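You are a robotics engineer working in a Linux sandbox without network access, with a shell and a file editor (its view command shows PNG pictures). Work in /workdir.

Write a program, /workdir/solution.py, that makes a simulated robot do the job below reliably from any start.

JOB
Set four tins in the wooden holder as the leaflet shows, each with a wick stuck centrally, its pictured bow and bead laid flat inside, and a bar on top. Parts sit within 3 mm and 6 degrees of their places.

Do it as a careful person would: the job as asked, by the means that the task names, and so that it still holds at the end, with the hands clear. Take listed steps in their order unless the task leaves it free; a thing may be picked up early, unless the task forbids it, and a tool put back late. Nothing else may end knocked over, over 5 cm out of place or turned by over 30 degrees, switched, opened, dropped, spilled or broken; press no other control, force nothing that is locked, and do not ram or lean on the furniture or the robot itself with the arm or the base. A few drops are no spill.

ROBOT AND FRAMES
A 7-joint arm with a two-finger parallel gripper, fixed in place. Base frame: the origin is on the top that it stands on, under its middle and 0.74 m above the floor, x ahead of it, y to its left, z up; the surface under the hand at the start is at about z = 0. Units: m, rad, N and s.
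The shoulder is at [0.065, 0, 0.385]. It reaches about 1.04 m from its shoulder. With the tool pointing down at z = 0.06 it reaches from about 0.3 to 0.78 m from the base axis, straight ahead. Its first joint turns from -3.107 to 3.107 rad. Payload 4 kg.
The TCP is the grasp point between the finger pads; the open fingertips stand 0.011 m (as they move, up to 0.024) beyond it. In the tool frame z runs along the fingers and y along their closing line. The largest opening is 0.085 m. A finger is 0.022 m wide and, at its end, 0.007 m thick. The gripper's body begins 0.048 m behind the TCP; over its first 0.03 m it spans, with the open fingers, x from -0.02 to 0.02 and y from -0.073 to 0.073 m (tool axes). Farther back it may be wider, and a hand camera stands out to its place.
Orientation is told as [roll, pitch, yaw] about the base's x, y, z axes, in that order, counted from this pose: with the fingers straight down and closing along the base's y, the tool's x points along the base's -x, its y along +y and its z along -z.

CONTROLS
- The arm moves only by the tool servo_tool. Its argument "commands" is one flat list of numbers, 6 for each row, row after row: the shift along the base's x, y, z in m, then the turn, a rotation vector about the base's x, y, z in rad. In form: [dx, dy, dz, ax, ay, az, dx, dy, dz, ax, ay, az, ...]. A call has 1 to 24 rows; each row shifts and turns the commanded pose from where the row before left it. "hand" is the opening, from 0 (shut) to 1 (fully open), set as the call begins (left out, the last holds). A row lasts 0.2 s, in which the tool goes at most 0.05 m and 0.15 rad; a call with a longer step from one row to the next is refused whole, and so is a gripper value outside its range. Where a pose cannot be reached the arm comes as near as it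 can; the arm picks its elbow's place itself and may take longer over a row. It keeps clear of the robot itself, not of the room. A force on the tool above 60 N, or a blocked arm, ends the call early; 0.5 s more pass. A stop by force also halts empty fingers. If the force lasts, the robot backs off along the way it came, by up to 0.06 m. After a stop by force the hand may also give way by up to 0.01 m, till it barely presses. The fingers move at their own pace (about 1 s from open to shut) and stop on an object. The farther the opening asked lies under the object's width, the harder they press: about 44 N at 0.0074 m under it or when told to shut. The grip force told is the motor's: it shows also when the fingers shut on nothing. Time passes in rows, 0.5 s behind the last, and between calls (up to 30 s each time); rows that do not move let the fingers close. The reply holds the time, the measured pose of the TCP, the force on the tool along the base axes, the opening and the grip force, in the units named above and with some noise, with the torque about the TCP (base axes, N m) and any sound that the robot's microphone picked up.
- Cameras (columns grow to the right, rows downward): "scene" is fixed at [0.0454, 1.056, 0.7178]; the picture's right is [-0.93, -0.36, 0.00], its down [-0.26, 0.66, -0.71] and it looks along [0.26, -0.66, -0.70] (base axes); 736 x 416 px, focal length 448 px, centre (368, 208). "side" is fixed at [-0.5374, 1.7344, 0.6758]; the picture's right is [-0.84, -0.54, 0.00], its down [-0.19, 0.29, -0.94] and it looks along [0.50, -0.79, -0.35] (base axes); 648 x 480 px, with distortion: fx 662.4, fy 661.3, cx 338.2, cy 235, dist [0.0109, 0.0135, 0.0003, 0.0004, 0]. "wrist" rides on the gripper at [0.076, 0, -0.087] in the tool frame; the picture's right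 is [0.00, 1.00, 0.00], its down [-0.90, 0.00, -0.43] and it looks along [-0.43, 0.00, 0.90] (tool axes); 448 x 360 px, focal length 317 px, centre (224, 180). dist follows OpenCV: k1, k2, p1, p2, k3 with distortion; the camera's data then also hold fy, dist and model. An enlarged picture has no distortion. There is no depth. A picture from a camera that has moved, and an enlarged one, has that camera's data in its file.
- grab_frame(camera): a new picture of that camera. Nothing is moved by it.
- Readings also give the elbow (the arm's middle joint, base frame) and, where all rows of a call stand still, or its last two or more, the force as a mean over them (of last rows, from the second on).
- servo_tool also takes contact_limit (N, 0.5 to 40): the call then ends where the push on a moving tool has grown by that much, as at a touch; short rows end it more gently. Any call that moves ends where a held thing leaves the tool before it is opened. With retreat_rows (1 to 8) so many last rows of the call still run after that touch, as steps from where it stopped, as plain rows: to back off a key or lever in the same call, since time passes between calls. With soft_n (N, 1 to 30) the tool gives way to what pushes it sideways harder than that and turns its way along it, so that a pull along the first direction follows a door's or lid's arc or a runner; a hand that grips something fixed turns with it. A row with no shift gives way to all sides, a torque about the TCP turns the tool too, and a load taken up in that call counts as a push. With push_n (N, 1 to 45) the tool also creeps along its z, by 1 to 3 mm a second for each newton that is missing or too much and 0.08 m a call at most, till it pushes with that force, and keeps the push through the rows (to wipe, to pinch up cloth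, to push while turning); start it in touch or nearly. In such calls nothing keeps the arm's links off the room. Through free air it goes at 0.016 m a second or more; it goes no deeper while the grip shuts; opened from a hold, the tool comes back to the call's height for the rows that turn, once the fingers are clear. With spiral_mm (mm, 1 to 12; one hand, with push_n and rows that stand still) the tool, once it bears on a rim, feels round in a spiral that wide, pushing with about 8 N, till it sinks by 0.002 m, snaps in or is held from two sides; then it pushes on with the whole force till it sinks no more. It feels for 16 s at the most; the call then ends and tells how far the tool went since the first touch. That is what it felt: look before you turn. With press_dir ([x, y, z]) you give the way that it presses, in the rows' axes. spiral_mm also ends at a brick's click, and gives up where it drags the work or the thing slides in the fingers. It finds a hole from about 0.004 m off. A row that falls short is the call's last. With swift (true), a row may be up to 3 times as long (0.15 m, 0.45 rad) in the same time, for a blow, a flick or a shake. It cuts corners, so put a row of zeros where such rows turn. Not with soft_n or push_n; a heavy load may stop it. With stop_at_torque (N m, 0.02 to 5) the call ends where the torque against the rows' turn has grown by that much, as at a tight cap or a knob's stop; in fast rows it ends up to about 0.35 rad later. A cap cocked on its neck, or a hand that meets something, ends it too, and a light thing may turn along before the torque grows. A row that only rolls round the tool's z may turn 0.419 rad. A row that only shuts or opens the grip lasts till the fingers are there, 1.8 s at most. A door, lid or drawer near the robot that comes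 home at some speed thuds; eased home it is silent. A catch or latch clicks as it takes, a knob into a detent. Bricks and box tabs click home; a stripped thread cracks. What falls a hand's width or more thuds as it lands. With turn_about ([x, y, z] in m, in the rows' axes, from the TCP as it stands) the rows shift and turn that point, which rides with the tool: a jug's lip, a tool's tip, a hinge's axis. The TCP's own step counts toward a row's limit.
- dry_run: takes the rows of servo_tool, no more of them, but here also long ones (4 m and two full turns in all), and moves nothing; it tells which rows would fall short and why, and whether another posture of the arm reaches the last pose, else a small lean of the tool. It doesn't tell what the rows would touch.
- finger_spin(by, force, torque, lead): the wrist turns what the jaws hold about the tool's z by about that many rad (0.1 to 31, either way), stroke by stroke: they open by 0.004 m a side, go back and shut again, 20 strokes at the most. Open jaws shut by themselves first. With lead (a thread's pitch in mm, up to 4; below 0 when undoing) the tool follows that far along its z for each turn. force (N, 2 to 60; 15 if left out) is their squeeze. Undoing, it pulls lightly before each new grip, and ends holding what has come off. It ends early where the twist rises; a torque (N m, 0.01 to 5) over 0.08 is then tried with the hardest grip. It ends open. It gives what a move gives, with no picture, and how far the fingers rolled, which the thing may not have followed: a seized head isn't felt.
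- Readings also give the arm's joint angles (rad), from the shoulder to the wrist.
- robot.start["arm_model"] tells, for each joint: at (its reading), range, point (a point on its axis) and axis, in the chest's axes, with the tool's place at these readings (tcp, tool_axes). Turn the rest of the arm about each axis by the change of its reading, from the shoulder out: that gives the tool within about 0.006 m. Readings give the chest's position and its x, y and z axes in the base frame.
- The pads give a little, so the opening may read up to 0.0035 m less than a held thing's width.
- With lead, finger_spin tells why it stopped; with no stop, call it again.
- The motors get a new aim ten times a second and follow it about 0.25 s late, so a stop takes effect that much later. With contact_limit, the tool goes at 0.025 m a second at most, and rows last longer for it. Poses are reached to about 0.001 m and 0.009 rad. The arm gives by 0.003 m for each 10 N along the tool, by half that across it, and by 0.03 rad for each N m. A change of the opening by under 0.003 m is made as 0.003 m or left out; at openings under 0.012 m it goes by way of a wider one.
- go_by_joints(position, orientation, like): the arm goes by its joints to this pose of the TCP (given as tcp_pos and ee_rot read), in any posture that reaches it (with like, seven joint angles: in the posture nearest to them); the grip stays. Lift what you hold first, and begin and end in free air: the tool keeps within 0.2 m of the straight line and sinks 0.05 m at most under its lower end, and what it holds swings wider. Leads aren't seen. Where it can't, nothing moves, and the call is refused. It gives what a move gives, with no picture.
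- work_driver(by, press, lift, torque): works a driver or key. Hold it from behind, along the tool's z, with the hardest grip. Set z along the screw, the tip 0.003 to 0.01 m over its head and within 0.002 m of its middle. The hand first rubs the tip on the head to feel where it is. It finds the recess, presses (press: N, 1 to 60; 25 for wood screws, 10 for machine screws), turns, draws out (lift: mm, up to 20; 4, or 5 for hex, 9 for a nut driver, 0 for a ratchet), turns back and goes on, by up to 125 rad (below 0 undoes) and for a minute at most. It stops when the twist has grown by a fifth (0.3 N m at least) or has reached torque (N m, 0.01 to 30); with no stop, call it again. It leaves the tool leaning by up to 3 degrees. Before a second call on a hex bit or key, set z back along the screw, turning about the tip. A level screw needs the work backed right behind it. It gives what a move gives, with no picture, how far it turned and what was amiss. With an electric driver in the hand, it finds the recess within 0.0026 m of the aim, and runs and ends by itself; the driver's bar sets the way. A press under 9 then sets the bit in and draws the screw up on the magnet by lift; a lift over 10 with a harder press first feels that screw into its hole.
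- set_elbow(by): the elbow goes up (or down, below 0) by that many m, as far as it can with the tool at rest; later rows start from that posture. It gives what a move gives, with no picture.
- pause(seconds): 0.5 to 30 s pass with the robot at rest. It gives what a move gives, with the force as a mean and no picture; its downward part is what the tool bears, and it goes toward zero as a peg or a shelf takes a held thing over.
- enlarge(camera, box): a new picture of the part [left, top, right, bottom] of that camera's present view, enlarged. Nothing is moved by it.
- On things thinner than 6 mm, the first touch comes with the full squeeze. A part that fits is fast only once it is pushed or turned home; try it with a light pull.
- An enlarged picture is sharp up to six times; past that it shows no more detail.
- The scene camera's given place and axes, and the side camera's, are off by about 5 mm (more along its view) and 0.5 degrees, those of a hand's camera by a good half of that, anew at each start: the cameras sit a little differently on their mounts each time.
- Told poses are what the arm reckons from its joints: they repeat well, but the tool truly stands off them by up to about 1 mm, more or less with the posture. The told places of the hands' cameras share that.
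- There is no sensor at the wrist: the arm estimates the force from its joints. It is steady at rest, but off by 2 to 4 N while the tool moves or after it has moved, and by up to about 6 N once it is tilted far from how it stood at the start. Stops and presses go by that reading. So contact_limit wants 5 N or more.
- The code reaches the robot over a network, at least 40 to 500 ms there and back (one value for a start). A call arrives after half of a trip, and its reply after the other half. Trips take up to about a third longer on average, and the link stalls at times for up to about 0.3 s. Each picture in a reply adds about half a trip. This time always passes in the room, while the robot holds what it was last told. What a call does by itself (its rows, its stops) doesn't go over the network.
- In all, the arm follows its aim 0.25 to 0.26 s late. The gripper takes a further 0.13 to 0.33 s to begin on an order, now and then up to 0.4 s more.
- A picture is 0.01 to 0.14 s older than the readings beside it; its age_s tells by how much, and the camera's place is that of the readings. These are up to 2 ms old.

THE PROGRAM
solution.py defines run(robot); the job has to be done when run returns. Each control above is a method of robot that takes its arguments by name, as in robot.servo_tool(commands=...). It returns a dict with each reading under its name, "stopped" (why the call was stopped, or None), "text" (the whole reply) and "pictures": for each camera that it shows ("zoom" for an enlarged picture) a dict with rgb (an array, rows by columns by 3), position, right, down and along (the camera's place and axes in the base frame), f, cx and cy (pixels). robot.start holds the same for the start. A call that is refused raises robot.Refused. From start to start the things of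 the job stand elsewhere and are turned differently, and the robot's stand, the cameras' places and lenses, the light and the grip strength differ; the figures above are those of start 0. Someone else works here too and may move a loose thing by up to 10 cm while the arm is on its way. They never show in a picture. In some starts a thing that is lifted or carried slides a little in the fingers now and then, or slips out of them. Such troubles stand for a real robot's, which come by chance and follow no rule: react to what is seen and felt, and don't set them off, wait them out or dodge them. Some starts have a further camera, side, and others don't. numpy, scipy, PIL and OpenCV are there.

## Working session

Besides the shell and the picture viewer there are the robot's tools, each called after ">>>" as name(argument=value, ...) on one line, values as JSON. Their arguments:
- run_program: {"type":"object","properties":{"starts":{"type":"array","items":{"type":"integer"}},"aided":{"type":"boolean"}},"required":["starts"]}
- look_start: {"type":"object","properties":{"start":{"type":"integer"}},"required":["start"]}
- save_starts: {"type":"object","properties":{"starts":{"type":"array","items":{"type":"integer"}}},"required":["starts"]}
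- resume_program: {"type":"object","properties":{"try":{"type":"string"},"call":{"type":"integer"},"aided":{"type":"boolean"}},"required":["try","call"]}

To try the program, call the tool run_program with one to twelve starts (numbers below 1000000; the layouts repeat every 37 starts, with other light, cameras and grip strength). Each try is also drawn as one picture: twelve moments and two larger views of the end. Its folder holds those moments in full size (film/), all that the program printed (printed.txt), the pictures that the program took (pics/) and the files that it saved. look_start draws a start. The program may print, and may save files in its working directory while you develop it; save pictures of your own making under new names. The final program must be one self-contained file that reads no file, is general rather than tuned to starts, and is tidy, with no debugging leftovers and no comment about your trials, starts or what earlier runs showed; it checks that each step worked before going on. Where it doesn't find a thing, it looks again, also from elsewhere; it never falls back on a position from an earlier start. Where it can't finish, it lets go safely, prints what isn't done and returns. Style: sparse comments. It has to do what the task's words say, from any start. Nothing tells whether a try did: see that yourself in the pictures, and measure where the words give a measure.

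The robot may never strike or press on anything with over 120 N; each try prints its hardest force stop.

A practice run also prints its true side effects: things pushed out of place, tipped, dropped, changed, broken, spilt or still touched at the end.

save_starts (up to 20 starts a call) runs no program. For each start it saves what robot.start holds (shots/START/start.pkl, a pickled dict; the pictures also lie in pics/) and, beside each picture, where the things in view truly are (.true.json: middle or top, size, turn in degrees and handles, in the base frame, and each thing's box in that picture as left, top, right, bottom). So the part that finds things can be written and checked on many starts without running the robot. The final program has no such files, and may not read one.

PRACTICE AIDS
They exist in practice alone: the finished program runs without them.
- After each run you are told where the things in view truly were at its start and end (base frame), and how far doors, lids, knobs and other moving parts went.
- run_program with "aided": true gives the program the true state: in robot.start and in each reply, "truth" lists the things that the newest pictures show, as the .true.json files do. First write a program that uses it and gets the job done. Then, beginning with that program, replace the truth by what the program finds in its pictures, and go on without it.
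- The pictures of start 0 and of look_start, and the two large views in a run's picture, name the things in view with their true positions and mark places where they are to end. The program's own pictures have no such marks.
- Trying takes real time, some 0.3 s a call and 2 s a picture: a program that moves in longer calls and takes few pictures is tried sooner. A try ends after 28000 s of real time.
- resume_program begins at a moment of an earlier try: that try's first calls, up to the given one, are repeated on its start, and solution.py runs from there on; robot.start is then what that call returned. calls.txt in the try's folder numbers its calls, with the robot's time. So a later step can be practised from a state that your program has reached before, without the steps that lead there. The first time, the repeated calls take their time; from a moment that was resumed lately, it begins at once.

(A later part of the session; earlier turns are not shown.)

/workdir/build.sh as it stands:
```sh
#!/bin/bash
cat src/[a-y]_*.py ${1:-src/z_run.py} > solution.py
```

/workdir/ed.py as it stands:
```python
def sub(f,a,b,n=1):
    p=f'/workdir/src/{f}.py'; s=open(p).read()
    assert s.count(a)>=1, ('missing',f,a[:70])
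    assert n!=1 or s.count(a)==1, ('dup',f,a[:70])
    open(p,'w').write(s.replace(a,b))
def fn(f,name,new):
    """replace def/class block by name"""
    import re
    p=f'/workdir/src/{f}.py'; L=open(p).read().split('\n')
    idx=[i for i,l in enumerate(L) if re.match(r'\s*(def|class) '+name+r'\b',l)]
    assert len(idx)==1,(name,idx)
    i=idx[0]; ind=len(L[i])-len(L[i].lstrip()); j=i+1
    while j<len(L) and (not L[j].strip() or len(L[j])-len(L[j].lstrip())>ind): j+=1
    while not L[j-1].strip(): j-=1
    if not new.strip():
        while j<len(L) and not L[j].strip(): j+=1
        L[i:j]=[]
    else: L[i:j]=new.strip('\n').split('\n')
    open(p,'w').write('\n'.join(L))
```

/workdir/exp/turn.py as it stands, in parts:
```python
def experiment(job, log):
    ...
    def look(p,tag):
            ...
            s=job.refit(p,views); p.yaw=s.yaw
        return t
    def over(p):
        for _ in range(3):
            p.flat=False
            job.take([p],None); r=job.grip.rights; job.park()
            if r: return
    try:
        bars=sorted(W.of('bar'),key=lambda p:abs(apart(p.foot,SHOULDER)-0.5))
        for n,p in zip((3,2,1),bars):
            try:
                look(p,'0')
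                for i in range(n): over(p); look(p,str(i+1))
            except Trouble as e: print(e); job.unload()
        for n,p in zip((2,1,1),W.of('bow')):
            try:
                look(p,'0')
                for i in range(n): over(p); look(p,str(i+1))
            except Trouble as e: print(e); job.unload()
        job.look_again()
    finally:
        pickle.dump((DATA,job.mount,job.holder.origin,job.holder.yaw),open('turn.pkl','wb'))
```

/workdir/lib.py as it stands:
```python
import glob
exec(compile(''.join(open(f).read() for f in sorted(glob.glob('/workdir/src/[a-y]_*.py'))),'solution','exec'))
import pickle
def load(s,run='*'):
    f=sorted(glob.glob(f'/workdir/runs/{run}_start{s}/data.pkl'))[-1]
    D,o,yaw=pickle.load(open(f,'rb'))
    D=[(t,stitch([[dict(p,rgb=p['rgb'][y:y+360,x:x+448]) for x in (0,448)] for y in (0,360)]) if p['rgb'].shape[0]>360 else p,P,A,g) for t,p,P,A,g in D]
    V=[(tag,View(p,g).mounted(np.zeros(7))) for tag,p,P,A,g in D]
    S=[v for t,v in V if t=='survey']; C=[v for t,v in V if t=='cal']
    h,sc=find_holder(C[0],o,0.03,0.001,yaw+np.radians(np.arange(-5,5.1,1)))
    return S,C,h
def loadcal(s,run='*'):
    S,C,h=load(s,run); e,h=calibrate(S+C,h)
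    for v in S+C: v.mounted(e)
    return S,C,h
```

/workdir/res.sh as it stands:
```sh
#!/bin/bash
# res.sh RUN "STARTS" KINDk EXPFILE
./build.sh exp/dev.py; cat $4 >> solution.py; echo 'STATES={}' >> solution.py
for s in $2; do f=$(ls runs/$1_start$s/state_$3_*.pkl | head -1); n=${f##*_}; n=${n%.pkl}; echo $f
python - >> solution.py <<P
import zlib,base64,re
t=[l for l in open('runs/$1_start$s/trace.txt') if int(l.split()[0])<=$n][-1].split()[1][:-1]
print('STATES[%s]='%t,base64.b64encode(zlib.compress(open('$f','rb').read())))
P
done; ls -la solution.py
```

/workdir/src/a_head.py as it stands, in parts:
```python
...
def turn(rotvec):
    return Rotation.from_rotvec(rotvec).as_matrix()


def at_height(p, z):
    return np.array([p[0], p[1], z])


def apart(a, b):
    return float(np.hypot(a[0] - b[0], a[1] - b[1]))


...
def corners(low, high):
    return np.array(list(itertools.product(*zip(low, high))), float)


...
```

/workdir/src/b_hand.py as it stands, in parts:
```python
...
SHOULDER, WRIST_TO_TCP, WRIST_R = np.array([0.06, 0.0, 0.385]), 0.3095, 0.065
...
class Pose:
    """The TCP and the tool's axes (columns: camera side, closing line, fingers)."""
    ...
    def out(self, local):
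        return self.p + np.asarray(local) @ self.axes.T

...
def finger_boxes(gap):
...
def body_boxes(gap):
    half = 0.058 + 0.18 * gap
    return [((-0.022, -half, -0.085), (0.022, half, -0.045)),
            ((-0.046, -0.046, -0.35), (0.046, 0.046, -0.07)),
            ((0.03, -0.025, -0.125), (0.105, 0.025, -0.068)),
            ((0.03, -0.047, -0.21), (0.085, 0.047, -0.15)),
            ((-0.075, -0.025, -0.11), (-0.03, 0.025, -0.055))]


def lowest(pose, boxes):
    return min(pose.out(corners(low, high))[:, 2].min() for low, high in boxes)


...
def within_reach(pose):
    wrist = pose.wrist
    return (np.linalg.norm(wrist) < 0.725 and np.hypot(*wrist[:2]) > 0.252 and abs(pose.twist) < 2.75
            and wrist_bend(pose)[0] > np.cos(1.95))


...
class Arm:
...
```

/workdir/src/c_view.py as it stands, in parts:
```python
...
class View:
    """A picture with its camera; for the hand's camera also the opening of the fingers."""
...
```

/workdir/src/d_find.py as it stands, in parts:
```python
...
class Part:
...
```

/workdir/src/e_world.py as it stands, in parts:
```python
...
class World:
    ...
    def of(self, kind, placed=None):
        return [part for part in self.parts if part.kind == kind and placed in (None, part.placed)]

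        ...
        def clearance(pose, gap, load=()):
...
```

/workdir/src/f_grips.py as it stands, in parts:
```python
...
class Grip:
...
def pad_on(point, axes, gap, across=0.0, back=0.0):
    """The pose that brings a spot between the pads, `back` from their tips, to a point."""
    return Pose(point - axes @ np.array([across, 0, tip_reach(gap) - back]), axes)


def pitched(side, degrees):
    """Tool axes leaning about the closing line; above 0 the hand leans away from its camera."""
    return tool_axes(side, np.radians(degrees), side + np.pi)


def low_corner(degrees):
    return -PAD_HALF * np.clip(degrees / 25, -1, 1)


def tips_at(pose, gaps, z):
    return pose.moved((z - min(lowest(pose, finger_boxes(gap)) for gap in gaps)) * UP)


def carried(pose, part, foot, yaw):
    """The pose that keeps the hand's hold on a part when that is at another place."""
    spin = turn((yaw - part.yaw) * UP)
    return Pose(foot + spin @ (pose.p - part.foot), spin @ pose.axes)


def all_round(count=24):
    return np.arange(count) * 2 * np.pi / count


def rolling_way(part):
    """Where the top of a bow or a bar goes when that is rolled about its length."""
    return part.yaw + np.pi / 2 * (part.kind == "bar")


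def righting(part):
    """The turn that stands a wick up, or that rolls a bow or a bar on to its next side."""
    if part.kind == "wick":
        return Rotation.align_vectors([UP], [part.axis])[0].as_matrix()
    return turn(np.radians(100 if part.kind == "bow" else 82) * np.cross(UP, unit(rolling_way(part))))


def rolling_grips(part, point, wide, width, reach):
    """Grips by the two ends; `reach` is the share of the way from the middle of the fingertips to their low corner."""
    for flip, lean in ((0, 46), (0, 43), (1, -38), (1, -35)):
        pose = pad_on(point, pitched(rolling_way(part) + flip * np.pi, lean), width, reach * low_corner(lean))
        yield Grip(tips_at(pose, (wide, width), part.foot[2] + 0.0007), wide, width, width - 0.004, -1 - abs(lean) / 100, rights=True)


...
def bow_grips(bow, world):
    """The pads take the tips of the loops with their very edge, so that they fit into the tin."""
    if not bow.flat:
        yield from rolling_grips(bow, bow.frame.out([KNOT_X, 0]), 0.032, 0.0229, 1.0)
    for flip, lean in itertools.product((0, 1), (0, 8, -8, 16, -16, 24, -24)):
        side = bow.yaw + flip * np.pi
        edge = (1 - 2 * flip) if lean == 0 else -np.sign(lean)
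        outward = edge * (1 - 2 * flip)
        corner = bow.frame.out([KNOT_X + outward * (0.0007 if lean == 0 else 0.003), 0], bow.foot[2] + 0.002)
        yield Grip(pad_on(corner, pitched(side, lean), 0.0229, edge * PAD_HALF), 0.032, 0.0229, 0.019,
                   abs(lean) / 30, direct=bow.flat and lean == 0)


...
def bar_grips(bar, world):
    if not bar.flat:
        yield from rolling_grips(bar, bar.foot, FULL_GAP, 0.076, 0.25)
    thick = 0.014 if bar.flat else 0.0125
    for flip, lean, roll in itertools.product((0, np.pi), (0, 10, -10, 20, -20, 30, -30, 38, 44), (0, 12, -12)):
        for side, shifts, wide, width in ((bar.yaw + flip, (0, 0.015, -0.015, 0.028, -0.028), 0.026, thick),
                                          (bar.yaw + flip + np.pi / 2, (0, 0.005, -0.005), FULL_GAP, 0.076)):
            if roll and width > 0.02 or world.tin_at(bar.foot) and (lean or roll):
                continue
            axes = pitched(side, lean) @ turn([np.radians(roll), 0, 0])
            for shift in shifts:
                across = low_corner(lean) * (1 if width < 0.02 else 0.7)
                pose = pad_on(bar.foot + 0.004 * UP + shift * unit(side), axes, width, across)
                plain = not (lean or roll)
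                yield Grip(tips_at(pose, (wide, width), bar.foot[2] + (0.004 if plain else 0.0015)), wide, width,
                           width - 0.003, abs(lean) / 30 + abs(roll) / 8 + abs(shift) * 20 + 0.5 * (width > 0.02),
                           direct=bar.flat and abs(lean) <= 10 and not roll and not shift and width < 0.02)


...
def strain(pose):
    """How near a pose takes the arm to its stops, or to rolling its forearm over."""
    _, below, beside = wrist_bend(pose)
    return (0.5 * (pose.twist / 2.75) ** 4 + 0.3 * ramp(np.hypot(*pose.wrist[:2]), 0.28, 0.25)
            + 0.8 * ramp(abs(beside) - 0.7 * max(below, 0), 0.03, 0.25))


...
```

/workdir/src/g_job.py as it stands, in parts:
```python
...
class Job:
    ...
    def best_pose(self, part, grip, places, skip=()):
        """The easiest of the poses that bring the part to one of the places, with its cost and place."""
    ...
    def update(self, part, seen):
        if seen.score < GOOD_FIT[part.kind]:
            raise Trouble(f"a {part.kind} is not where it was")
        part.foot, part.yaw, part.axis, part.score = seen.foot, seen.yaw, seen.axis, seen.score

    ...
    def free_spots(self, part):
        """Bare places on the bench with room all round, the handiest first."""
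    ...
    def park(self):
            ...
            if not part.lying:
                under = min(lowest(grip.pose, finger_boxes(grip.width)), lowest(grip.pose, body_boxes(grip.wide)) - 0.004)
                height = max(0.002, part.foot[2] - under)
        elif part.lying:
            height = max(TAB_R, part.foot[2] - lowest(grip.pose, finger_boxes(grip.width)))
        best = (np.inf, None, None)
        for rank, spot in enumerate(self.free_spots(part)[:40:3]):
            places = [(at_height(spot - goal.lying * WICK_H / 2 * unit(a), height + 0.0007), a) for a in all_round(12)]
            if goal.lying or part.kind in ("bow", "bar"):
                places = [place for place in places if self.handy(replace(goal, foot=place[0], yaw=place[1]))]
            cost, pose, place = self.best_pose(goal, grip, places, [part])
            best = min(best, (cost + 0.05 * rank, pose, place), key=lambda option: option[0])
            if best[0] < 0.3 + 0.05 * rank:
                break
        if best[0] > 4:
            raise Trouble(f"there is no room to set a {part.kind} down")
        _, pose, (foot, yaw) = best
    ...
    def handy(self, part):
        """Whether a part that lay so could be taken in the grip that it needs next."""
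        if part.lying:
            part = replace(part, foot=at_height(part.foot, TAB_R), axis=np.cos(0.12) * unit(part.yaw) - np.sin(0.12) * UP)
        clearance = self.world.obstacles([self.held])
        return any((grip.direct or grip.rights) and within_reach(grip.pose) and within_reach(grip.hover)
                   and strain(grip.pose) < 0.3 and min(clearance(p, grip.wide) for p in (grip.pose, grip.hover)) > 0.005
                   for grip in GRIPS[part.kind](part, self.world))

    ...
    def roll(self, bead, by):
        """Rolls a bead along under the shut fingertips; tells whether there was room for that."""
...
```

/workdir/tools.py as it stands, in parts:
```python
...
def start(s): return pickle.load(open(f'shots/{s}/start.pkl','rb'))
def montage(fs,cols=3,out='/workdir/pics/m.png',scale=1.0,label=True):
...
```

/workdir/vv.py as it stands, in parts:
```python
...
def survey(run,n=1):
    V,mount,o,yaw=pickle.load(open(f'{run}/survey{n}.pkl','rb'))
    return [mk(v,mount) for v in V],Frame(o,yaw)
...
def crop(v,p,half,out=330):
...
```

>>> resume_program(try="071_start4", call=115, aided=true)

```text
start 4: the program ran to its end; ended at 727 s after 356 calls; force stops 0; side effects: none; picture: runs/072_start4/film.png
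truly, at the start (base frame, m): unwicked tin middle [0.274, 0.756, 0.013], turned 74.0 degrees; tabbed wick middle [0.417, 0.117, 0.027], turned 157.0 degrees; puffy black bow middle [0.251, 0.307, 0.008], turned -84.0 degrees; large yellow bead middle [0.205, 0.264, 0.011], turned -94.0 degrees; wick bar middle [0.523, 0.753, 0.006], turned -137.0 degrees; unwicked tin middle [0.1, 0.562, 0.013], turned 29.0 degrees; tabbed wick middle [0.408, 0.179, 0.004], turned -86.0 degrees; puffy red bow middle [0.167, 0.313, 0.008], turned -109.0 degrees; large green bead middle [0.289, 0.258, 0.011], turned -94.0 degrees; wick bar middle [0.338, 0.686, 0.006], turned -5.0 degrees; unwicked tin middle [0.199, 0.64, 0.013], turned -7.0 degrees; tabbed wick middle [0.405, 0.448, 0.027], turned -19.0 degrees; puffy blue bow middle [0.292, 0.304, 0.008], turned -94.0 degrees; large pink bead middle [0.163, 0.267, 0.011], turned -94.0 degrees; wick bar middle [0.419, 0.572, 0.006], turned 9.0 degrees; unwicked tin middle [0.423, 0.757, 0.013], turned -171.0 degrees
truly, at the end (base frame, m): unwicked tin middle [0.274, 0.756, 0.013], turned 74.0 degrees; tabbed wick middle [0.417, 0.117, 0.027], turned 157.0 degrees; puffy black bow middle [0.251, 0.307, 0.008], turned -84.0 degrees; large yellow bead middle [0.205, 0.264, 0.011], turned -94.0 degrees; wick bar middle [0.523, 0.753, 0.006], turned -137.0 degrees; unwicked tin middle [0.1, 0.562, 0.013], turned 29.0 degrees; tabbed wick middle [0.408, 0.179, 0.004], turned -86.0 degrees; puffy red bow middle [0.151, 0.319, 0.008], turned -109.0 degrees; large green bead middle [0.289, 0.258, 0.011], turned -94.0 degrees; wick bar middle [0.045, 0.409, 0.006], turned 0.0 degrees; unwicked tin middle [0.199, 0.64, 0.013], turned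 -7.0 degrees; tabbed wick middle [0.405, 0.448, 0.027], turned -19.0 degrees; puffy blue bow middle [0.274, 0.306, 0.008], turned -94.0 degrees; large pink bead middle [0.163, 0.267, 0.011], turned -94.0 degrees; wick bar middle [0.405, 0.266, 0.007], turned -180.0 degrees; unwicked tin middle [0.423, 0.757, 0.013], turned -171.0 degrees
there is no room to set a bar down
there is no room to set a bar down
there is no room to set a bow down
there is no room to set a bow down
there is no room to set a bow down
Not done: tin 1, tin 2, tin 3, tin 4, wick 1, wick 2, wick 3, wick 4, bow 1, bow 2, bow 3, bow 4, bead 1, bead 2, bead 3, bead 4, bar 1, bar 2, bar 3, bar 4
real 345
```

```bash
cd /workdir && ./cl 072 4 0 9999 170 | head -40; cat > off.py <<'P'
from vv import *
import lib
class UP_(pickle.Unpickler):
    def persistent_load(self,name): return getattr(lib,name)
class Fake:
    def __init__(s): s.start=dict(finger_gap=0.085,ee_rot=[0,0,0],tcp_pos=[0.1,0.5,0.3],wrist_force=[0,0,0],stopped=None,**{"joint angles":[1.5,.6,0,1.4,0,1.2,1.6]})
    def dry_run(s,**k): return dict(text='')
    class Refused(Exception): pass
def state(f):
    job=Job(Fake()); job.__dict__.update(UP_(open(glob.glob(f)[0],'rb')).load()); job.world.wall=getattr(job.world,'wall',0.408); return job
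P
```

```text
138s W 0 bar None
138s PLAN None bar [ 20.23 140.25 0. ] yaw 162.9 sc 0.46 cost 0.0 direct False twist -1.48 w 0.026
170s parked
170s PLAN None bar [-180. -0. 0.] yaw 150.0 sc 1.00 cost -1.35 direct False rights True lean [-30. 17. 0.] twist -0.3 w 0.085
!! there is no room to set a bar down
216s W 0 bar (array([0.9, 1.7, 0.5]), 0, 9.0, 9)
216s PLAN None bar [133.92 123.26 0. ] yaw 9.5 sc 0.50 cost 0.0 direct False twist -0.85 w 0.026
243s parked
243s PLAN None bar [-240. -80. 0.] yaw 120.0 sc 1.00 cost -1.35 direct False rights True lean [-17. 30. 0.] twist -0.74 w 0.085
285s parked
306s UNFLIP [1.068, 0.449, -0.044, 2.063, 0.033, 0.625, 1.381]
320s W 1 bar (array([-0.2, 13.8, 0.5]), 180, 180.0, 180)
320s PLAN None bar [ 120.17 -193.76 0. ] yaw -180.0 sc 1.00 cost -1.38 direct False rights True lean [-38. 0. 0.] twist 0.65 w 0.085
356s parked
373s UNFLIP [1.058, 0.456, -0.061, 2.053, 0.044, 0.632, 1.368]
387s W 2 bar (array([-0.2, 2.8, 1.5]), 90, -180.0, 180)
403s W 0 bar (array([-0. , -1.4, 0.5]), 0, -5.0, 175)
403s PLAN None bar [ 52.83 237.19 0. ] yaw 175.0 sc 0.47 cost 0.63 direct False lean [ -1. -10. 0.] twist -1.36 w 0.026
433s parked
433s PLAN None bar [-240. -60. 0.] yaw -180.0 sc 0.85 cost -1.38 direct False rights True lean [-38. 0. 0.] twist -0.03 w 0.085
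!! there is no room to set a bar down
487s W 0 bow (array([1.3, 1.4, 0. ]), 0, -109.0, -19)
487s PLAN None bow [-117.88 -135.94 4. ] yaw -19.4 sc 0.82 cost -1.35 direct False rights True lean [-12. -33. 0.] twist 1.06 w 0.032
!! there is no room to set a bow down
525s W 0 bow None
525s PLAN None bow [ -77.81 -139.9 4. ] yaw 15.5 sc 0.80 cost 0.27 direct False lean [-2. 8. 0.] twist -0.77 w 0.032
550s parked
550s PLAN None bow [-280. 100. 0.] yaw 90.0 sc 0.90 cost -1.43 direct False rights True lean [43. -0. 0.] twist -0.16 w 0.032
!! there is no room to set a bow down
598s W 0 bow (array([2.4, 1.6, 0. ]), 0, -94.0, -5)
598s dry run says no
598s dry run says no
598s PLAN None bow [ 8.13 -144.84 4. ] yaw -4.5 sc 0.80 cost -1.38 direct False rights True lean [ -3. -38. 0.] twist 1.61 w 0.032
!! there is no room to set a bow down
696s STOCK 337 
 tin [-86. 188.99 0. ] yaw 0.0 sc 0.89 
 tin [-185.2 111.12 0. ] yaw 0.0 sc 0.88 
 tin [-11.52 304.83 0. ] yaw 0.0 sc 0.84 
 tin [136.47 305.7 0. ] yaw 0.0 sc 0.83 
 bar [235.94 302.64 0. ] yaw 42.7 sc 0.57 
```

```bash
cd /workdir && cat > t1.py <<'P'
from off import *
job=state('runs/071_start4/state_tin0_*'); W=job.world
bow=W.of('bow')[0]; bow.flat=False
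for grip in list(bow_grips(bow,W))[:4]:
    part=bow
    spin, pivot = righting(part), part.middle
    g = replace(grip, pose=Pose(pivot + spin @ (grip.pose.p - pivot), spin @ grip.pose.axes))
    under = min(lowest(g.pose, finger_boxes(g.width)), lowest(g.pose, body_boxes(g.wide)) - 0.004)
    height = max(0.002, part.foot[2] - under)
    print(np.degrees(grip.pose.tilt),np.degrees(g.pose.tilt),height, part.foot[2]-lowest(g.pose, finger_boxes(g.width)))
    job.held=bow
    for spot in job.free_spots(part)[:40:9]:
        places=[(at_height(spot,height+.0007),a) for a in all_round(12)]
        print('  r',round(apart(spot,SHOULDER),2),[int(job.handy(replace(bow,foot=p[0],yaw=p[1]))) for p in places],[round(float(strain(carried(g.pose,bow,*p))),1) if within_reach(carried(g.pose,bow,*p)) else '-' for p in places], job.best_pose(bow,g,places,[bow])[0])
P
python t1.py
```

```text
[-15.11 -43.45   0.  ] [17.74 51.   -0.  ] 0.04036448201362826 0.014505584968863823
  r 0.41 [0, 0, 0, 0, 0, 0, 1, 1, 1, 1, 1, 0] [0.3, 0.0, 0.0, 0.0, 0.0, 0.0, 0.8, 0.8, '-', '-', 1.0, 0.8] 6.490706094193856
  r 0.45 [0, 0, 0, 0, 0, 0, 1, 1, 1, 1, 1, 0] [0.5, 0.0, '-', '-', 0.0, 0.0, 0.8, 0.8, '-', '-', 0.9, 0.8] 1.092698096804959
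  r 0.39 [0, 0, 0, 0, 0, 0, 0, 1, 1, 1, 0, 0] [0.8, 0.0, 0.0, 0.0, 0.0, 0.0, 0.7, 0.8, '-', '-', '-', 0.8] 1.410172796779484
  r 0.45 [0, 0, 0, 0, 0, 0, 0, 1, 1, 1, 0, 0] [0.8, 0.0, '-', '-', '-', 0.0, 0.7, 0.8, 1.1, '-', '-', 0.8] 7.722476968899301
  r 0.41 [0, 0, 0, 0, 0, 0, 0, 1, 1, 1, 0, 0] [0.8, 0.0, 0.0, 0.0, 0.0, 0.0, 0.4, 0.8, 1.1, '-', '-', 0.8] 0.495289790641017
[-14.12 -40.61   0.  ] [18.72 53.84 -0.  ] 0.047782003428785316 0.015157963587414317
  r 0.41 [0, 0, 0, 0, 0, 0, 1, 1, 1, 1, 1, 0] [0.4, 0.0, '-', '-', 0.0, 0.0, 0.8, 0.8, '-', '-', 1.0, 0.8] 6.49069220028256
  r 0.45 [0, 0, 0, 0, 0, 0, 1, 1, 1, 1, 1, 0] [0.6, 0.0, '-', '-', '-', 0.0, 0.8, 0.8, '-', '-', 0.9, 0.8] 8.68817286296892
  r 0.39 [0, 0, 0, 0, 0, 0, 0, 1, 1, 1, 0, 0] [0.8, 0.0, 0.0, 0.0, 0.0, 0.0, 0.7, 0.8, '-', '-', '-', 0.8] 7.4317500372229635
  r 0.45 [0, 0, 0, 0, 0, 0, 0, 1, 1, 1, 0, 0] [0.8, 0.0, '-', '-', '-', 0.0, 0.8, 0.8, 1.2, '-', '-', 0.8] 7.704813301267061
  r 0.41 [0, 0, 0, 0, 0, 0, 0, 1, 1, 1, 0, 0] [0.8, 0.0, 0.0, '-', '-', 0.0, 0.4, 0.8, 1.1, '-', '-', 0.8] 0.4951489294725756
[-12.48 -35.89   0.  ] [20.36 58.56 -0.  ] 0.0394626296088777 0.016132058135511378
  r 0.41 [0, 0, 0, 0, 0, 0, 1, 1, 1, 1, 1, 0] [0.7, 0.4, '-', '-', 0.5, 0.3, 1.0, 0.9, '-', '-', 1.0, 0.9] 7.027432248859332
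  r 0.45 [0, 0, 0, 0, 0, 0, 1, 1, 1, 1, 1, 0] [0.9, 0.4, '-', '-', '-', 0.3, 1.0, 0.9, '-', '-', 0.9, 0.9] 9.24407116212954
  r 0.39 [0, 0, 0, 0, 0, 0, 0, 1, 1, 1, 0, 0] [1.0, 0.4, '-', '-', '-', 0.4, 0.9, 0.9, '-', '-', '-', 0.9] 0.8437319031124437
  r 0.45 [0, 0, 0, 0, 0, 0, 0, 1, 1, 1, 0, 0] [1.0, 0.3, '-', '-', '-', 0.4, 1.0, 0.9, 1.1, '-', '-', 0.9] 0.822943754120786
  r 0.41 [0, 0, 0, 0, 0, 0, 0, 1, 1, 1, 0, 0] [1.0, 0.3, '-', '-', '-', 0.4, 0.7, 0.9, 1.1, '-', '-', 0.9] 0.8035009805488105
[-11.5  -33.06   0.  ] [21.35 61.39 -0.  ] 0.045181981234958826 0.016645982407421284
  r 0.41 [0, 0, 0, 0, 0, 0, 1, 1, 1, 1, 1, 0] [0.7, 0.4, '-', '-', '-', 0.3, 1.0, 0.9, '-', '-', 1.0, 0.9] 7.394290218680276
  r 0.45 [0, 0, 0, 0, 0, 0, 1, 1, 1, 1, 1, 0] [1.0, 0.4, '-', '-', '-', 0.3, 1.0, 0.9, '-', '-', 0.9, 0.9] 9.471871825923794
  r 0.39 [0, 0, 0, 0, 0, 0, 0, 1, 1, 1, 0, 0] [1.0, 0.4, '-', '-', '-', 0.4, 1.0, 0.9, '-', '-', '-', 0.9] 0.8477390639593303
  r 0.45 [0, 0, 0, 0, 0, 0, 0, 1, 1, 1, 0, 0] [1.0, 0.3, '-', '-', '-', 0.4, 1.0, 0.9, '-', '-', '-', 0.9] 0.8266297591315439
  r 0.41 [0, 0, 0, 0, 0, 0, 0, 1, 1, 1, 0, 0] [1.0, 0.3, '-', '-', '-', 0.4, 0.8, 0.9, 1.1, '-', '-', 0.9] 0.8075109986274985
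```

```bash
cd /workdir && python - <<'P'
from vv import *
ims=[]
for s in (0,3,5):
    st=start(s); 
    for cam in ('scene','side'):
        if cam not in st['pictures']: continue
        v=View(st['pictures'][cam]); a=Arm(type('R',(),dict(start=st))())
        im,mark=crop(v,a.pose.out([0,0,-0.09]),0.15,400)
        for lo,hi in body_boxes(0.085): mark(a.pose.out(corners(lo,hi)),(0,0,255))
        ims.append(im)
montage(ims[:3],3)
P
```

```text
(no output)
```

View /workdir/pics/m.png

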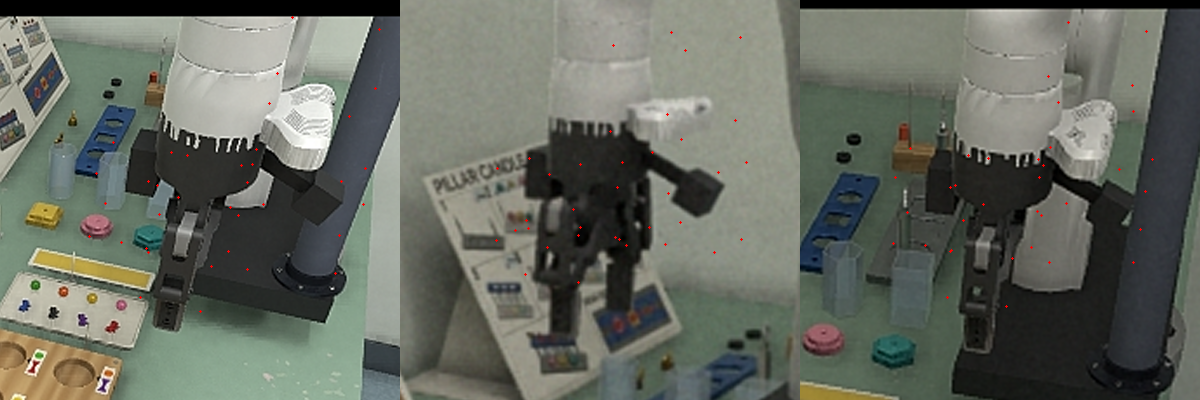

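```bash
cd /workdir && python - <<'P'
from ed import *
sub('b_hand','((-0.075, -0.025, -0.11), (-0.03, 0.025, -0.055))','((-0.065, -0.025, -0.135), (-0.03, 0.025, -0.078))')
sub('f_grips','np.radians(100 if part.kind == "bow" else 82)','np.radians(97 if part.kind == "bow" else 84)')
fn('f_grips','rolling_grips','''
def rolling_grips(part, point, wide, width, leans):
    """Grips by the two ends, with the hand leaning against the way of the roll."""
    for lean in leans:
        axes = pitched(rolling_way(part) + np.pi * (lean < 0), lean)
        pose = pad_on(point, axes, width, low_corner(lean) * (part.kind == "bow"))
        yield Grip(tips_at(pose, (wide, width), part.foot[2] + 0.0007), wide, width, width - 0.004, -1.5, rights=True)
''')
sub('f_grips','0.032, 0.0229, 1.0)','0.032, 0.0229, (56, -39))')
sub('f_grips','FULL_GAP, 0.076, 0.25)','FULL_GAP, 0.076, (48, -36))')
sub('g_job','''            if goal.lying or part.kind in ("bow", "bar"):''','''            if goal.lying or (part.kind in ("bow", "bar") and not grip.rights):''')
sub('g_job','''                   and strain(grip.pose) < 0.3 and min(clearance(p, grip.wide) for p in (grip.pose, grip.hover)) > 0.005''','''                   and strain(grip.pose) < (0.3 if part.flat else 0.9)
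                   and min(clearance(p, grip.wide) for p in (grip.pose, grip.hover)) > 0.004''')
sub('g_job','height = max(0.002, part.foot[2] - under)','height = max(0.001, part.foot[2] - under)')
P
python t1.py | grep -v "  r"; python - <<'P'
import re
s=open('/workdir/exp/turn.py').read()
s=s.replace("bars=sorted(W.of('bar'),key=lambda p:abs(apart(p.foot,SHOULDER)-0.5))","bars=sorted(W.of('bar'),key=lambda p:abs(apart(p.foot,SHOULDER)-0.5))[1:]")
s=s.replace("look(p,'0')\n","if not look(p,'0') and p.kind=='bow': continue\n").replace("zip((2,1,1),W.of('bow'))","zip((3,3,2,1),W.of('bow'))").replace("zip((3,2,1),bars)","zip((5,2),bars)")
open('/workdir/exp/turn.py','w').write(s)
P
./res.sh 071 4 tin0 exp/turn.py
```

```text
[-18.39 -52.89   0.  ] [13.47 38.73 -0.  ] 0.011321439801687885 0.011321439801687885
[-12.81 -36.84   0.  ] [19.05 54.78 -0.  ] 0.015545199279338092 0.015545199279338092
[ 0. -0.  0.] [31.86 91.62 -0.  ] 0.11322254052483299 0.01349015650973244
[-2.63 -7.56  0.  ] [29.23 84.06 -0.  ] 0.11244230504333785 0.024005810551676287
runs/071_start4/state_tin0_115.pkl
-rw-r--r-- 1 agent agent 619758 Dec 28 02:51 solution.py
```

>>> resume_program(try="071_start4", call=115, aided=true)

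```text
start 4: the program ran to its end; ended at 1138 s after 589 calls; force stops 0; side effects: none; picture: runs/073_start4/film.png
truly, at the start (base frame, m): unwicked tin middle [0.274, 0.756, 0.013], turned 74.0 degrees; tabbed wick middle [0.417, 0.117, 0.027], turned 157.0 degrees; puffy black bow middle [0.251, 0.307, 0.008], turned -84.0 degrees; large yellow bead middle [0.205, 0.264, 0.011], turned -94.0 degrees; wick bar middle [0.523, 0.753, 0.006], turned -137.0 degrees; unwicked tin middle [0.1, 0.562, 0.013], turned 29.0 degrees; tabbed wick middle [0.408, 0.179, 0.004], turned -86.0 degrees; puffy red bow middle [0.167, 0.313, 0.008], turned -109.0 degrees; large green bead middle [0.289, 0.258, 0.011], turned -94.0 degrees; wick bar middle [0.338, 0.686, 0.006], turned -5.0 degrees; unwicked tin middle [0.199, 0.64, 0.013], turned -7.0 degrees; tabbed wick middle [0.405, 0.448, 0.027], turned -19.0 degrees; puffy blue bow middle [0.292, 0.304, 0.008], turned -94.0 degrees; large pink bead middle [0.163, 0.267, 0.011], turned -94.0 degrees; wick bar middle [0.419, 0.572, 0.006], turned 9.0 degrees; unwicked tin middle [0.423, 0.757, 0.013], turned -171.0 degrees
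truly, at the end (base frame, m): unwicked tin middle [0.274, 0.756, 0.013], turned 74.0 degrees; tabbed wick middle [0.417, 0.117, 0.027], turned 157.0 degrees; puffy black bow middle [-0.012, 0.419, 0.004], turned -60.0 degrees; large yellow bead middle [0.205, 0.264, 0.011], turned -94.0 degrees; wick bar middle [0.523, 0.753, 0.006], turned -137.0 degrees; unwicked tin middle [0.1, 0.562, 0.013], turned 29.0 degrees; tabbed wick middle [0.408, 0.179, 0.004], turned -86.0 degrees; puffy red bow middle [0.004, 0.356, 0.004], turned 0.0 degrees; large green bead middle [0.289, 0.258, 0.011], turned -94.0 degrees; wick bar middle [0.086, 0.43, 0.007], turned 120.0 degrees; unwicked tin middle [0.199, 0.64, 0.013], turned -7.0 degrees; tabbed wick middle [0.405, 0.448, 0.027], turned -19.0 degrees; puffy blue bow middle [0.004, 0.603, 0.004], turned 178.0 degrees; large pink bead middle [0.163, 0.267, 0.011], turned -94.0 degrees; wick bar middle [0.406, 0.29, 0.007], turned 33.0 degrees; unwicked tin middle [0.423, 0.757, 0.013], turned -171.0 degrees
a bar is not where it was
Not done: tin 1, tin 2, tin 3, tin 4, wick 1, wick 2, wick 3, wick 4, bow 1, bow 2, bow 3, bow 4, bead 1, bead 2, bead 3, bead 4, bar 1, bar 2, bar 3, bar 4
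real 464
```

```bash
cd /workdir && ./cl 073 4 0 9999 150 | grep -v "^ \|parked"
```

```text
138s W 0 bar (array([0.9, 1.7, 0.5]), 0, 9.0, 9)
138s PLAN None bar [133.92 123.26 0. ] yaw 9.5 sc 0.50 cost 0.0 direct False twist -0.85 w 0.026
166s PLAN None bar [ 120. -160. 0.] yaw 30.0 sc 1.00 cost -1.5 direct False rights True lean [31. 18. -0.] twist -1.32 w 0.085
212s W 1 bar (array([0.7, 1. , 1.5]), 90, 30.0, 30)
212s PLAN None bar [ 120.14 -158.76 0. ] yaw 30.0 sc 1.00 cost -1.5 direct False rights True lean [31. 18. -0.] twist -1.32 w 0.085
262s W 2 bar (array([0.4, 2.4, 0.5]), 180, 30.0, 30)
262s PLAN None bar [ 119.14 -157.76 0. ] yaw 30.0 sc 1.00 cost -1.5 direct False rights True lean [31. 18. -0.] twist -1.33 w 0.085
312s W 3 bar (array([1.2, 1.9, 1.5]), 90, 30.0, 30)
312s PLAN None bar [ 120.14 -157.76 0. ] yaw 30.0 sc 1.00 cost -1.5 direct False rights True lean [31. 18. -0.] twist -1.33 w 0.085
362s W 4 bar (array([1.4, 4.1, 0.5]), 0, 30.0, 30)
362s PLAN None bar [ 119.14 -155.76 0. ] yaw 30.0 sc 1.00 cost -1.5 direct False rights True lean [31. 18. -0.] twist -1.33 w 0.085
412s W 5 bar (array([1.6, 0.5, 1.5]), 90, 33.0, 30)
426s W 0 bar (array([-0. , -1.4, 0.5]), 0, -5.0, 175)
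426s PLAN None bar [ 52.83 237.19 0. ] yaw 175.0 sc 0.47 cost 0.63 direct False lean [ -1. -10. 0.] twist -1.36 w 0.026
454s PLAN None bar [-180. -0. 0.] yaw 150.0 sc 0.85 cost -1.5 direct False rights True lean [-31. 18. 0.] twist -0.3 w 0.085
508s W 1 bar (array([-0.3, 1.4, 1.5]), 90, 120.0, 300)
508s PLAN None bar [-198.97 -19.01 0. ] yaw -60.0 sc 0.85 cost 0.0 direct False twist 0.58 w 0.026
!! a bar is not where it was
530s W 0 bow (array([1.3, 1.4, 0. ]), 0, -109.0, -19)
530s PLAN None bow [-117.88 -135.94 4. ] yaw -19.1 sc 0.82 cost -1.5 direct False rights True lean [-13. -37. 0.] twist 1.02 w 0.032
588s W 1 bow (array([-22.8, 0.4, 0. ]), 0, -61.0, 30)
588s PLAN None bow [-259.91 -91.05 0. ] yaw 28.9 sc 0.82 cost 0.0 direct False twist -1.19 w 0.032
613s PLAN None bow [-260. -80. 0.] yaw 150.0 sc 0.87 cost -1.5 direct False rights True lean [19. 34. -0.] twist -1.62 w 0.032
676s W 2 bow (array([-21. , -0.6, 0. ]), 0, -59.0, 30)
676s PLAN None bow [-277.91 -91.07 0. ] yaw 30.8 sc 0.87 cost 0.0 direct False twist -1.2 w 0.032
701s PLAN None bow [-280. -80. 0.] yaw 150.0 sc 0.92 cost -1.5 direct False rights True lean [28. 48. -0.] twist 1.7 w 0.032
758s W 3 bow (array([-13.1, 0.9, 0. ]), 0, 0.0, 90)
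772s W 0 bow None
785s W 0 bow (array([1.4, 1.5, 0. ]), 0, -94.0, -5)
785s PLAN None bow [ 7.13 -144.84 4. ] yaw -4.7 sc 0.80 cost -1.5 direct False rights True lean [ -3. -39. 0.] twist 1.59 w 0.032
831s W 1 bow (array([-22.8, 0.4, 0. ]), 0, -60.0, 30)
831s PLAN None bow [-299.96 -31.09 0. ] yaw 30.5 sc 0.80 cost 0.0 direct False twist -1.24 w 0.032
869s PLAN None bow [-280. 40. 0.] yaw -180.0 sc 0.90 cost -1.5 direct False rights True lean [ 0. 39. -0.] twist -1.28 w 0.032
902s UNFLIP [0.915, 0.471, -0.255, 2.047, -2.95, -0.646, 2.632]
947s UNFLIP [1.103, 0.45, 0.003, 2.058, -0.003, 0.632, -0.086]
968s W 2 bow (array([-13.9, -1.1, 0. ]), 0, 178.0, 270)
986s W 0 bow (array([2.3, 1.3, 0. ]), 0, -84.0, 5)
986s PLAN None bow [ -33.87 -141.88 4. ] yaw 7.1 sc 0.76 cost -1.5 direct False rights True lean [ 5. -39. 0.] twist 1.67 w 0.032
1041s W 1 bow (array([-19.7, -0.2, 0. ]), 0, -60.0, 30)
1066s UNFLIP [0.007, 0.166, -0.168, 2.185, -0.171, 1.201, 2.798]
1110s STOCK 456 
!! Not done: tin 1, tin 2, tin 3, tin 4, wick 1, wick 2, wick 3, wick 4, bow 1, bow 2, bow 3, bow 4, bead 1, bead 2, bead 3, bead 4, bar 1, bar 2, bar
!! real 464
```

```bash
cd /workdir && cp runs/073_start4/turn.pkl turn_bars4.pkl && python - <<'P'
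from ed import *
sub('f_grips','np.radians(97 if part.kind == "bow" else 84)','np.radians(83)')
sub('f_grips','0.032, 0.0229, (56, -39))','0.032, 0.0229)')
sub('f_grips','FULL_GAP, 0.076, (48, -36))','FULL_GAP, 0.076)')
sub('f_grips','wide, width, leans):','wide, width):')
sub('f_grips','for lean in leans:','for lean in (47, -36):')
s=open('/workdir/exp/turn.py').read()
s=s.replace("zip((5,2),bars)","zip((),bars)").replace("zip((3,3,2,1),W.of('bow'))","zip((3,3,3,1),W.of('bow'))")
open('/workdir/exp/turn.py','w').write(s)
P
./res.sh 071 4 tin0 exp/turn.py
```

```text
runs/071_start4/state_tin0_115.pkl
-rw-r--r-- 1 agent agent 619700 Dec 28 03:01 solution.py
```

>>> resume_program(try="071_start4", call=115, aided=true)

```text
start 4: the program ran to its end; ended at 635 s after 309 calls; force stops 0; side effects: none; picture: runs/074_start4/film.png
truly, at the start (base frame, m): unwicked tin middle [0.274, 0.756, 0.013], turned 74.0 degrees; tabbed wick middle [0.417, 0.117, 0.027], turned 157.0 degrees; puffy black bow middle [0.251, 0.307, 0.008], turned -84.0 degrees; large yellow bead middle [0.205, 0.264, 0.011], turned -94.0 degrees; wick bar middle [0.523, 0.753, 0.006], turned -137.0 degrees; unwicked tin middle [0.1, 0.562, 0.013], turned 29.0 degrees; tabbed wick middle [0.408, 0.179, 0.004], turned -86.0 degrees; puffy red bow middle [0.167, 0.313, 0.008], turned -109.0 degrees; large green bead middle [0.289, 0.258, 0.011], turned -94.0 degrees; wick bar middle [0.338, 0.686, 0.006], turned -5.0 degrees; unwicked tin middle [0.199, 0.64, 0.013], turned -7.0 degrees; tabbed wick middle [0.405, 0.448, 0.027], turned -19.0 degrees; puffy blue bow middle [0.292, 0.304, 0.008], turned -94.0 degrees; large pink bead middle [0.163, 0.267, 0.011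], turned -94.0 degrees; wick bar middle [0.419, 0.572, 0.006], turned 9.0 degrees; unwicked tin middle [0.423, 0.757, 0.013], turned -171.0 degrees
truly, at the end (base frame, m): unwicked tin middle [0.274, 0.756, 0.013], turned 74.0 degrees; tabbed wick middle [0.417, 0.117, 0.027], turned 157.0 degrees; puffy black bow middle [0.102, 0.381, 0.004], turned -56.0 degrees; large yellow bead middle [0.205, 0.264, 0.011], turned -94.0 degrees; wick bar middle [0.523, 0.753, 0.006], turned -137.0 degrees; unwicked tin middle [0.1, 0.562, 0.013], turned 29.0 degrees; tabbed wick middle [0.408, 0.179, 0.004], turned -86.0 degrees; puffy red bow middle [0.13, 0.422, 0.004], turned -68.0 degrees; large green bead middle [0.289, 0.258, 0.011], turned -94.0 degrees; wick bar middle [0.338, 0.686, 0.006], turned -5.0 degrees; unwicked tin middle [0.199, 0.64, 0.013], turned -7.0 degrees; tabbed wick middle [0.405, 0.448, 0.027], turned -19.0 degrees; puffy blue bow middle [0.418, 0.258, 0.004], turned -27.0 degrees; large pink bead middle [0.163, 0.267, 0.011], turned -94.0 degrees; wick bar middle [0.419, 0.572, 0.006], turned 9.0 degrees; unwicked tin middle [0.423, 0.757, 0.013], turned -171.0 degrees
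the arm was stopped: stopped in row 17: the held thing left the tool; the commanded pose is now the measured one
Not done: tin 1, tin 2, tin 3, tin 4, wick 1, wick 2, wick 3, wick 4, bow 1, bow 2, bow 3, bow 4, bead 1, bead 2, bead 3, bead 4, bar 1, bar 2, bar 3, bar 4
real 257
```

```bash
cd /workdir && ./cl 074 4 0 9999 150 | grep -v "^ \|parked\|Not done" | sed 's/PLAN None//; s/cost.*direct False//'
```

```text
141s W 0 bow (array([1.3, 1.4, 0. ]), 0, -109.0, -19)
141s  bow [-117.88 -135.94 4. ] yaw -19.6 sc 0.82  rights True lean [-12. -34. 0.] twist 1.05 w 0.032
187s W 1 bow (array([30.6, 0.8, 0. ]), 180, -61.0, 30)
187s  bow [-173.94 -63.99 0. ] yaw -151.7 sc 0.82  rights True lean [-22. 41. 0.] twist 2.54 w 0.032
248s W 2 bow (array([13.4, 0.7, 0. ]), 0, 149.0, 60)
248s  bow [-193.95 -48. 0. ] yaw -120.9 sc 0.82  rights True lean [-31. 18. 0.] twist -0.32 w 0.032
305s W 3 bow (array([28.2, -1.3, 0. ]), 180, -68.0, 30)
320s W 0 bow None
333s W 0 bow (array([1.4, 1.5, 0. ]), 0, -94.0, -5)
333s  bow [ 7.13 -144.84 4. ] yaw -4.9 sc 0.80  rights True lean [ -3. -36. 0.] twist 1.63 w 0.032
392s W 1 bow (array([27.9, -0.1, 0. ]), 180, 30.0, 120)
392s  bow [ 86.12 -135.78 0. ] yaw -59.8 sc 0.80  rights True lean [-41. -24. 0.] twist -2.26 w 0.032
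443s W 2 bow (array([15.9, 4.8, 0. ]), 0, 66.0, 330)
443s  bow [ 116.16 -183.76 0. ] yaw 156.8 sc 0.80  twist -1.05 w 0.032
!! the arm was stopped: stopped in row 17: the held thing left the tool
483s W 0 bow (array([2.3, 1.3, 0. ]), 0, -84.0, 5)
483s  bow [ -33.87 -141.88 4. ] yaw 5.7 sc 0.76  rights True lean [ 4. -36. 0.] twist 1.69 w 0.032
537s W 1 bow (array([20.8, 1.8, 0. ]), 180, -56.0, 30)
602s STOCK 250 
!! real 257
```

```bash
cd /workdir && cat > tl.py <<'P'
from off import *
def data(*runs):
    out=[]
    for r in runs:
        D,mount,o,yaw=pickle.load(open(f'runs/{r}/turn.pkl','rb')); V,h=survey('runs/071_start4' if r.endswith('t4') else f'runs/{r}',1) if 0 else (None,None)
        for tag,kind,foot,yaw,tone,t,views in D:
            if t: out.append((kind,t['tilt'],Part(kind,at_height(t['centre'],foot[2] if tag=='0' else 0.0),np.radians(t['yaw'])+(np.pi/2 if kind=='bow' else 0),tone=tone),[mk(v,mount) for v in views]))
    return out
P
python - <<'P'
from tl import *
D=data('073_start4','074_start4')
ims=[]
B=[d for d in D if d[0]=='bow']
print([(d[1]) for d in B])
for d in [B[1],B[9]]+[b for b in B if b[1]==180][2:4]:
    for v in d[3]: ims.append(crop(v,d[2].middle,0.015,200)[0]); cv2.putText(ims[-1],str(d[1]),(3,14),0,.5,(0,255,255))
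montage(ims,6)
P
```

```text
[0, 0, 0, 0, 0, 0, 0, 0, 0, 0, 180, 0, 180, 0, 180, 0, 0, 180]
```

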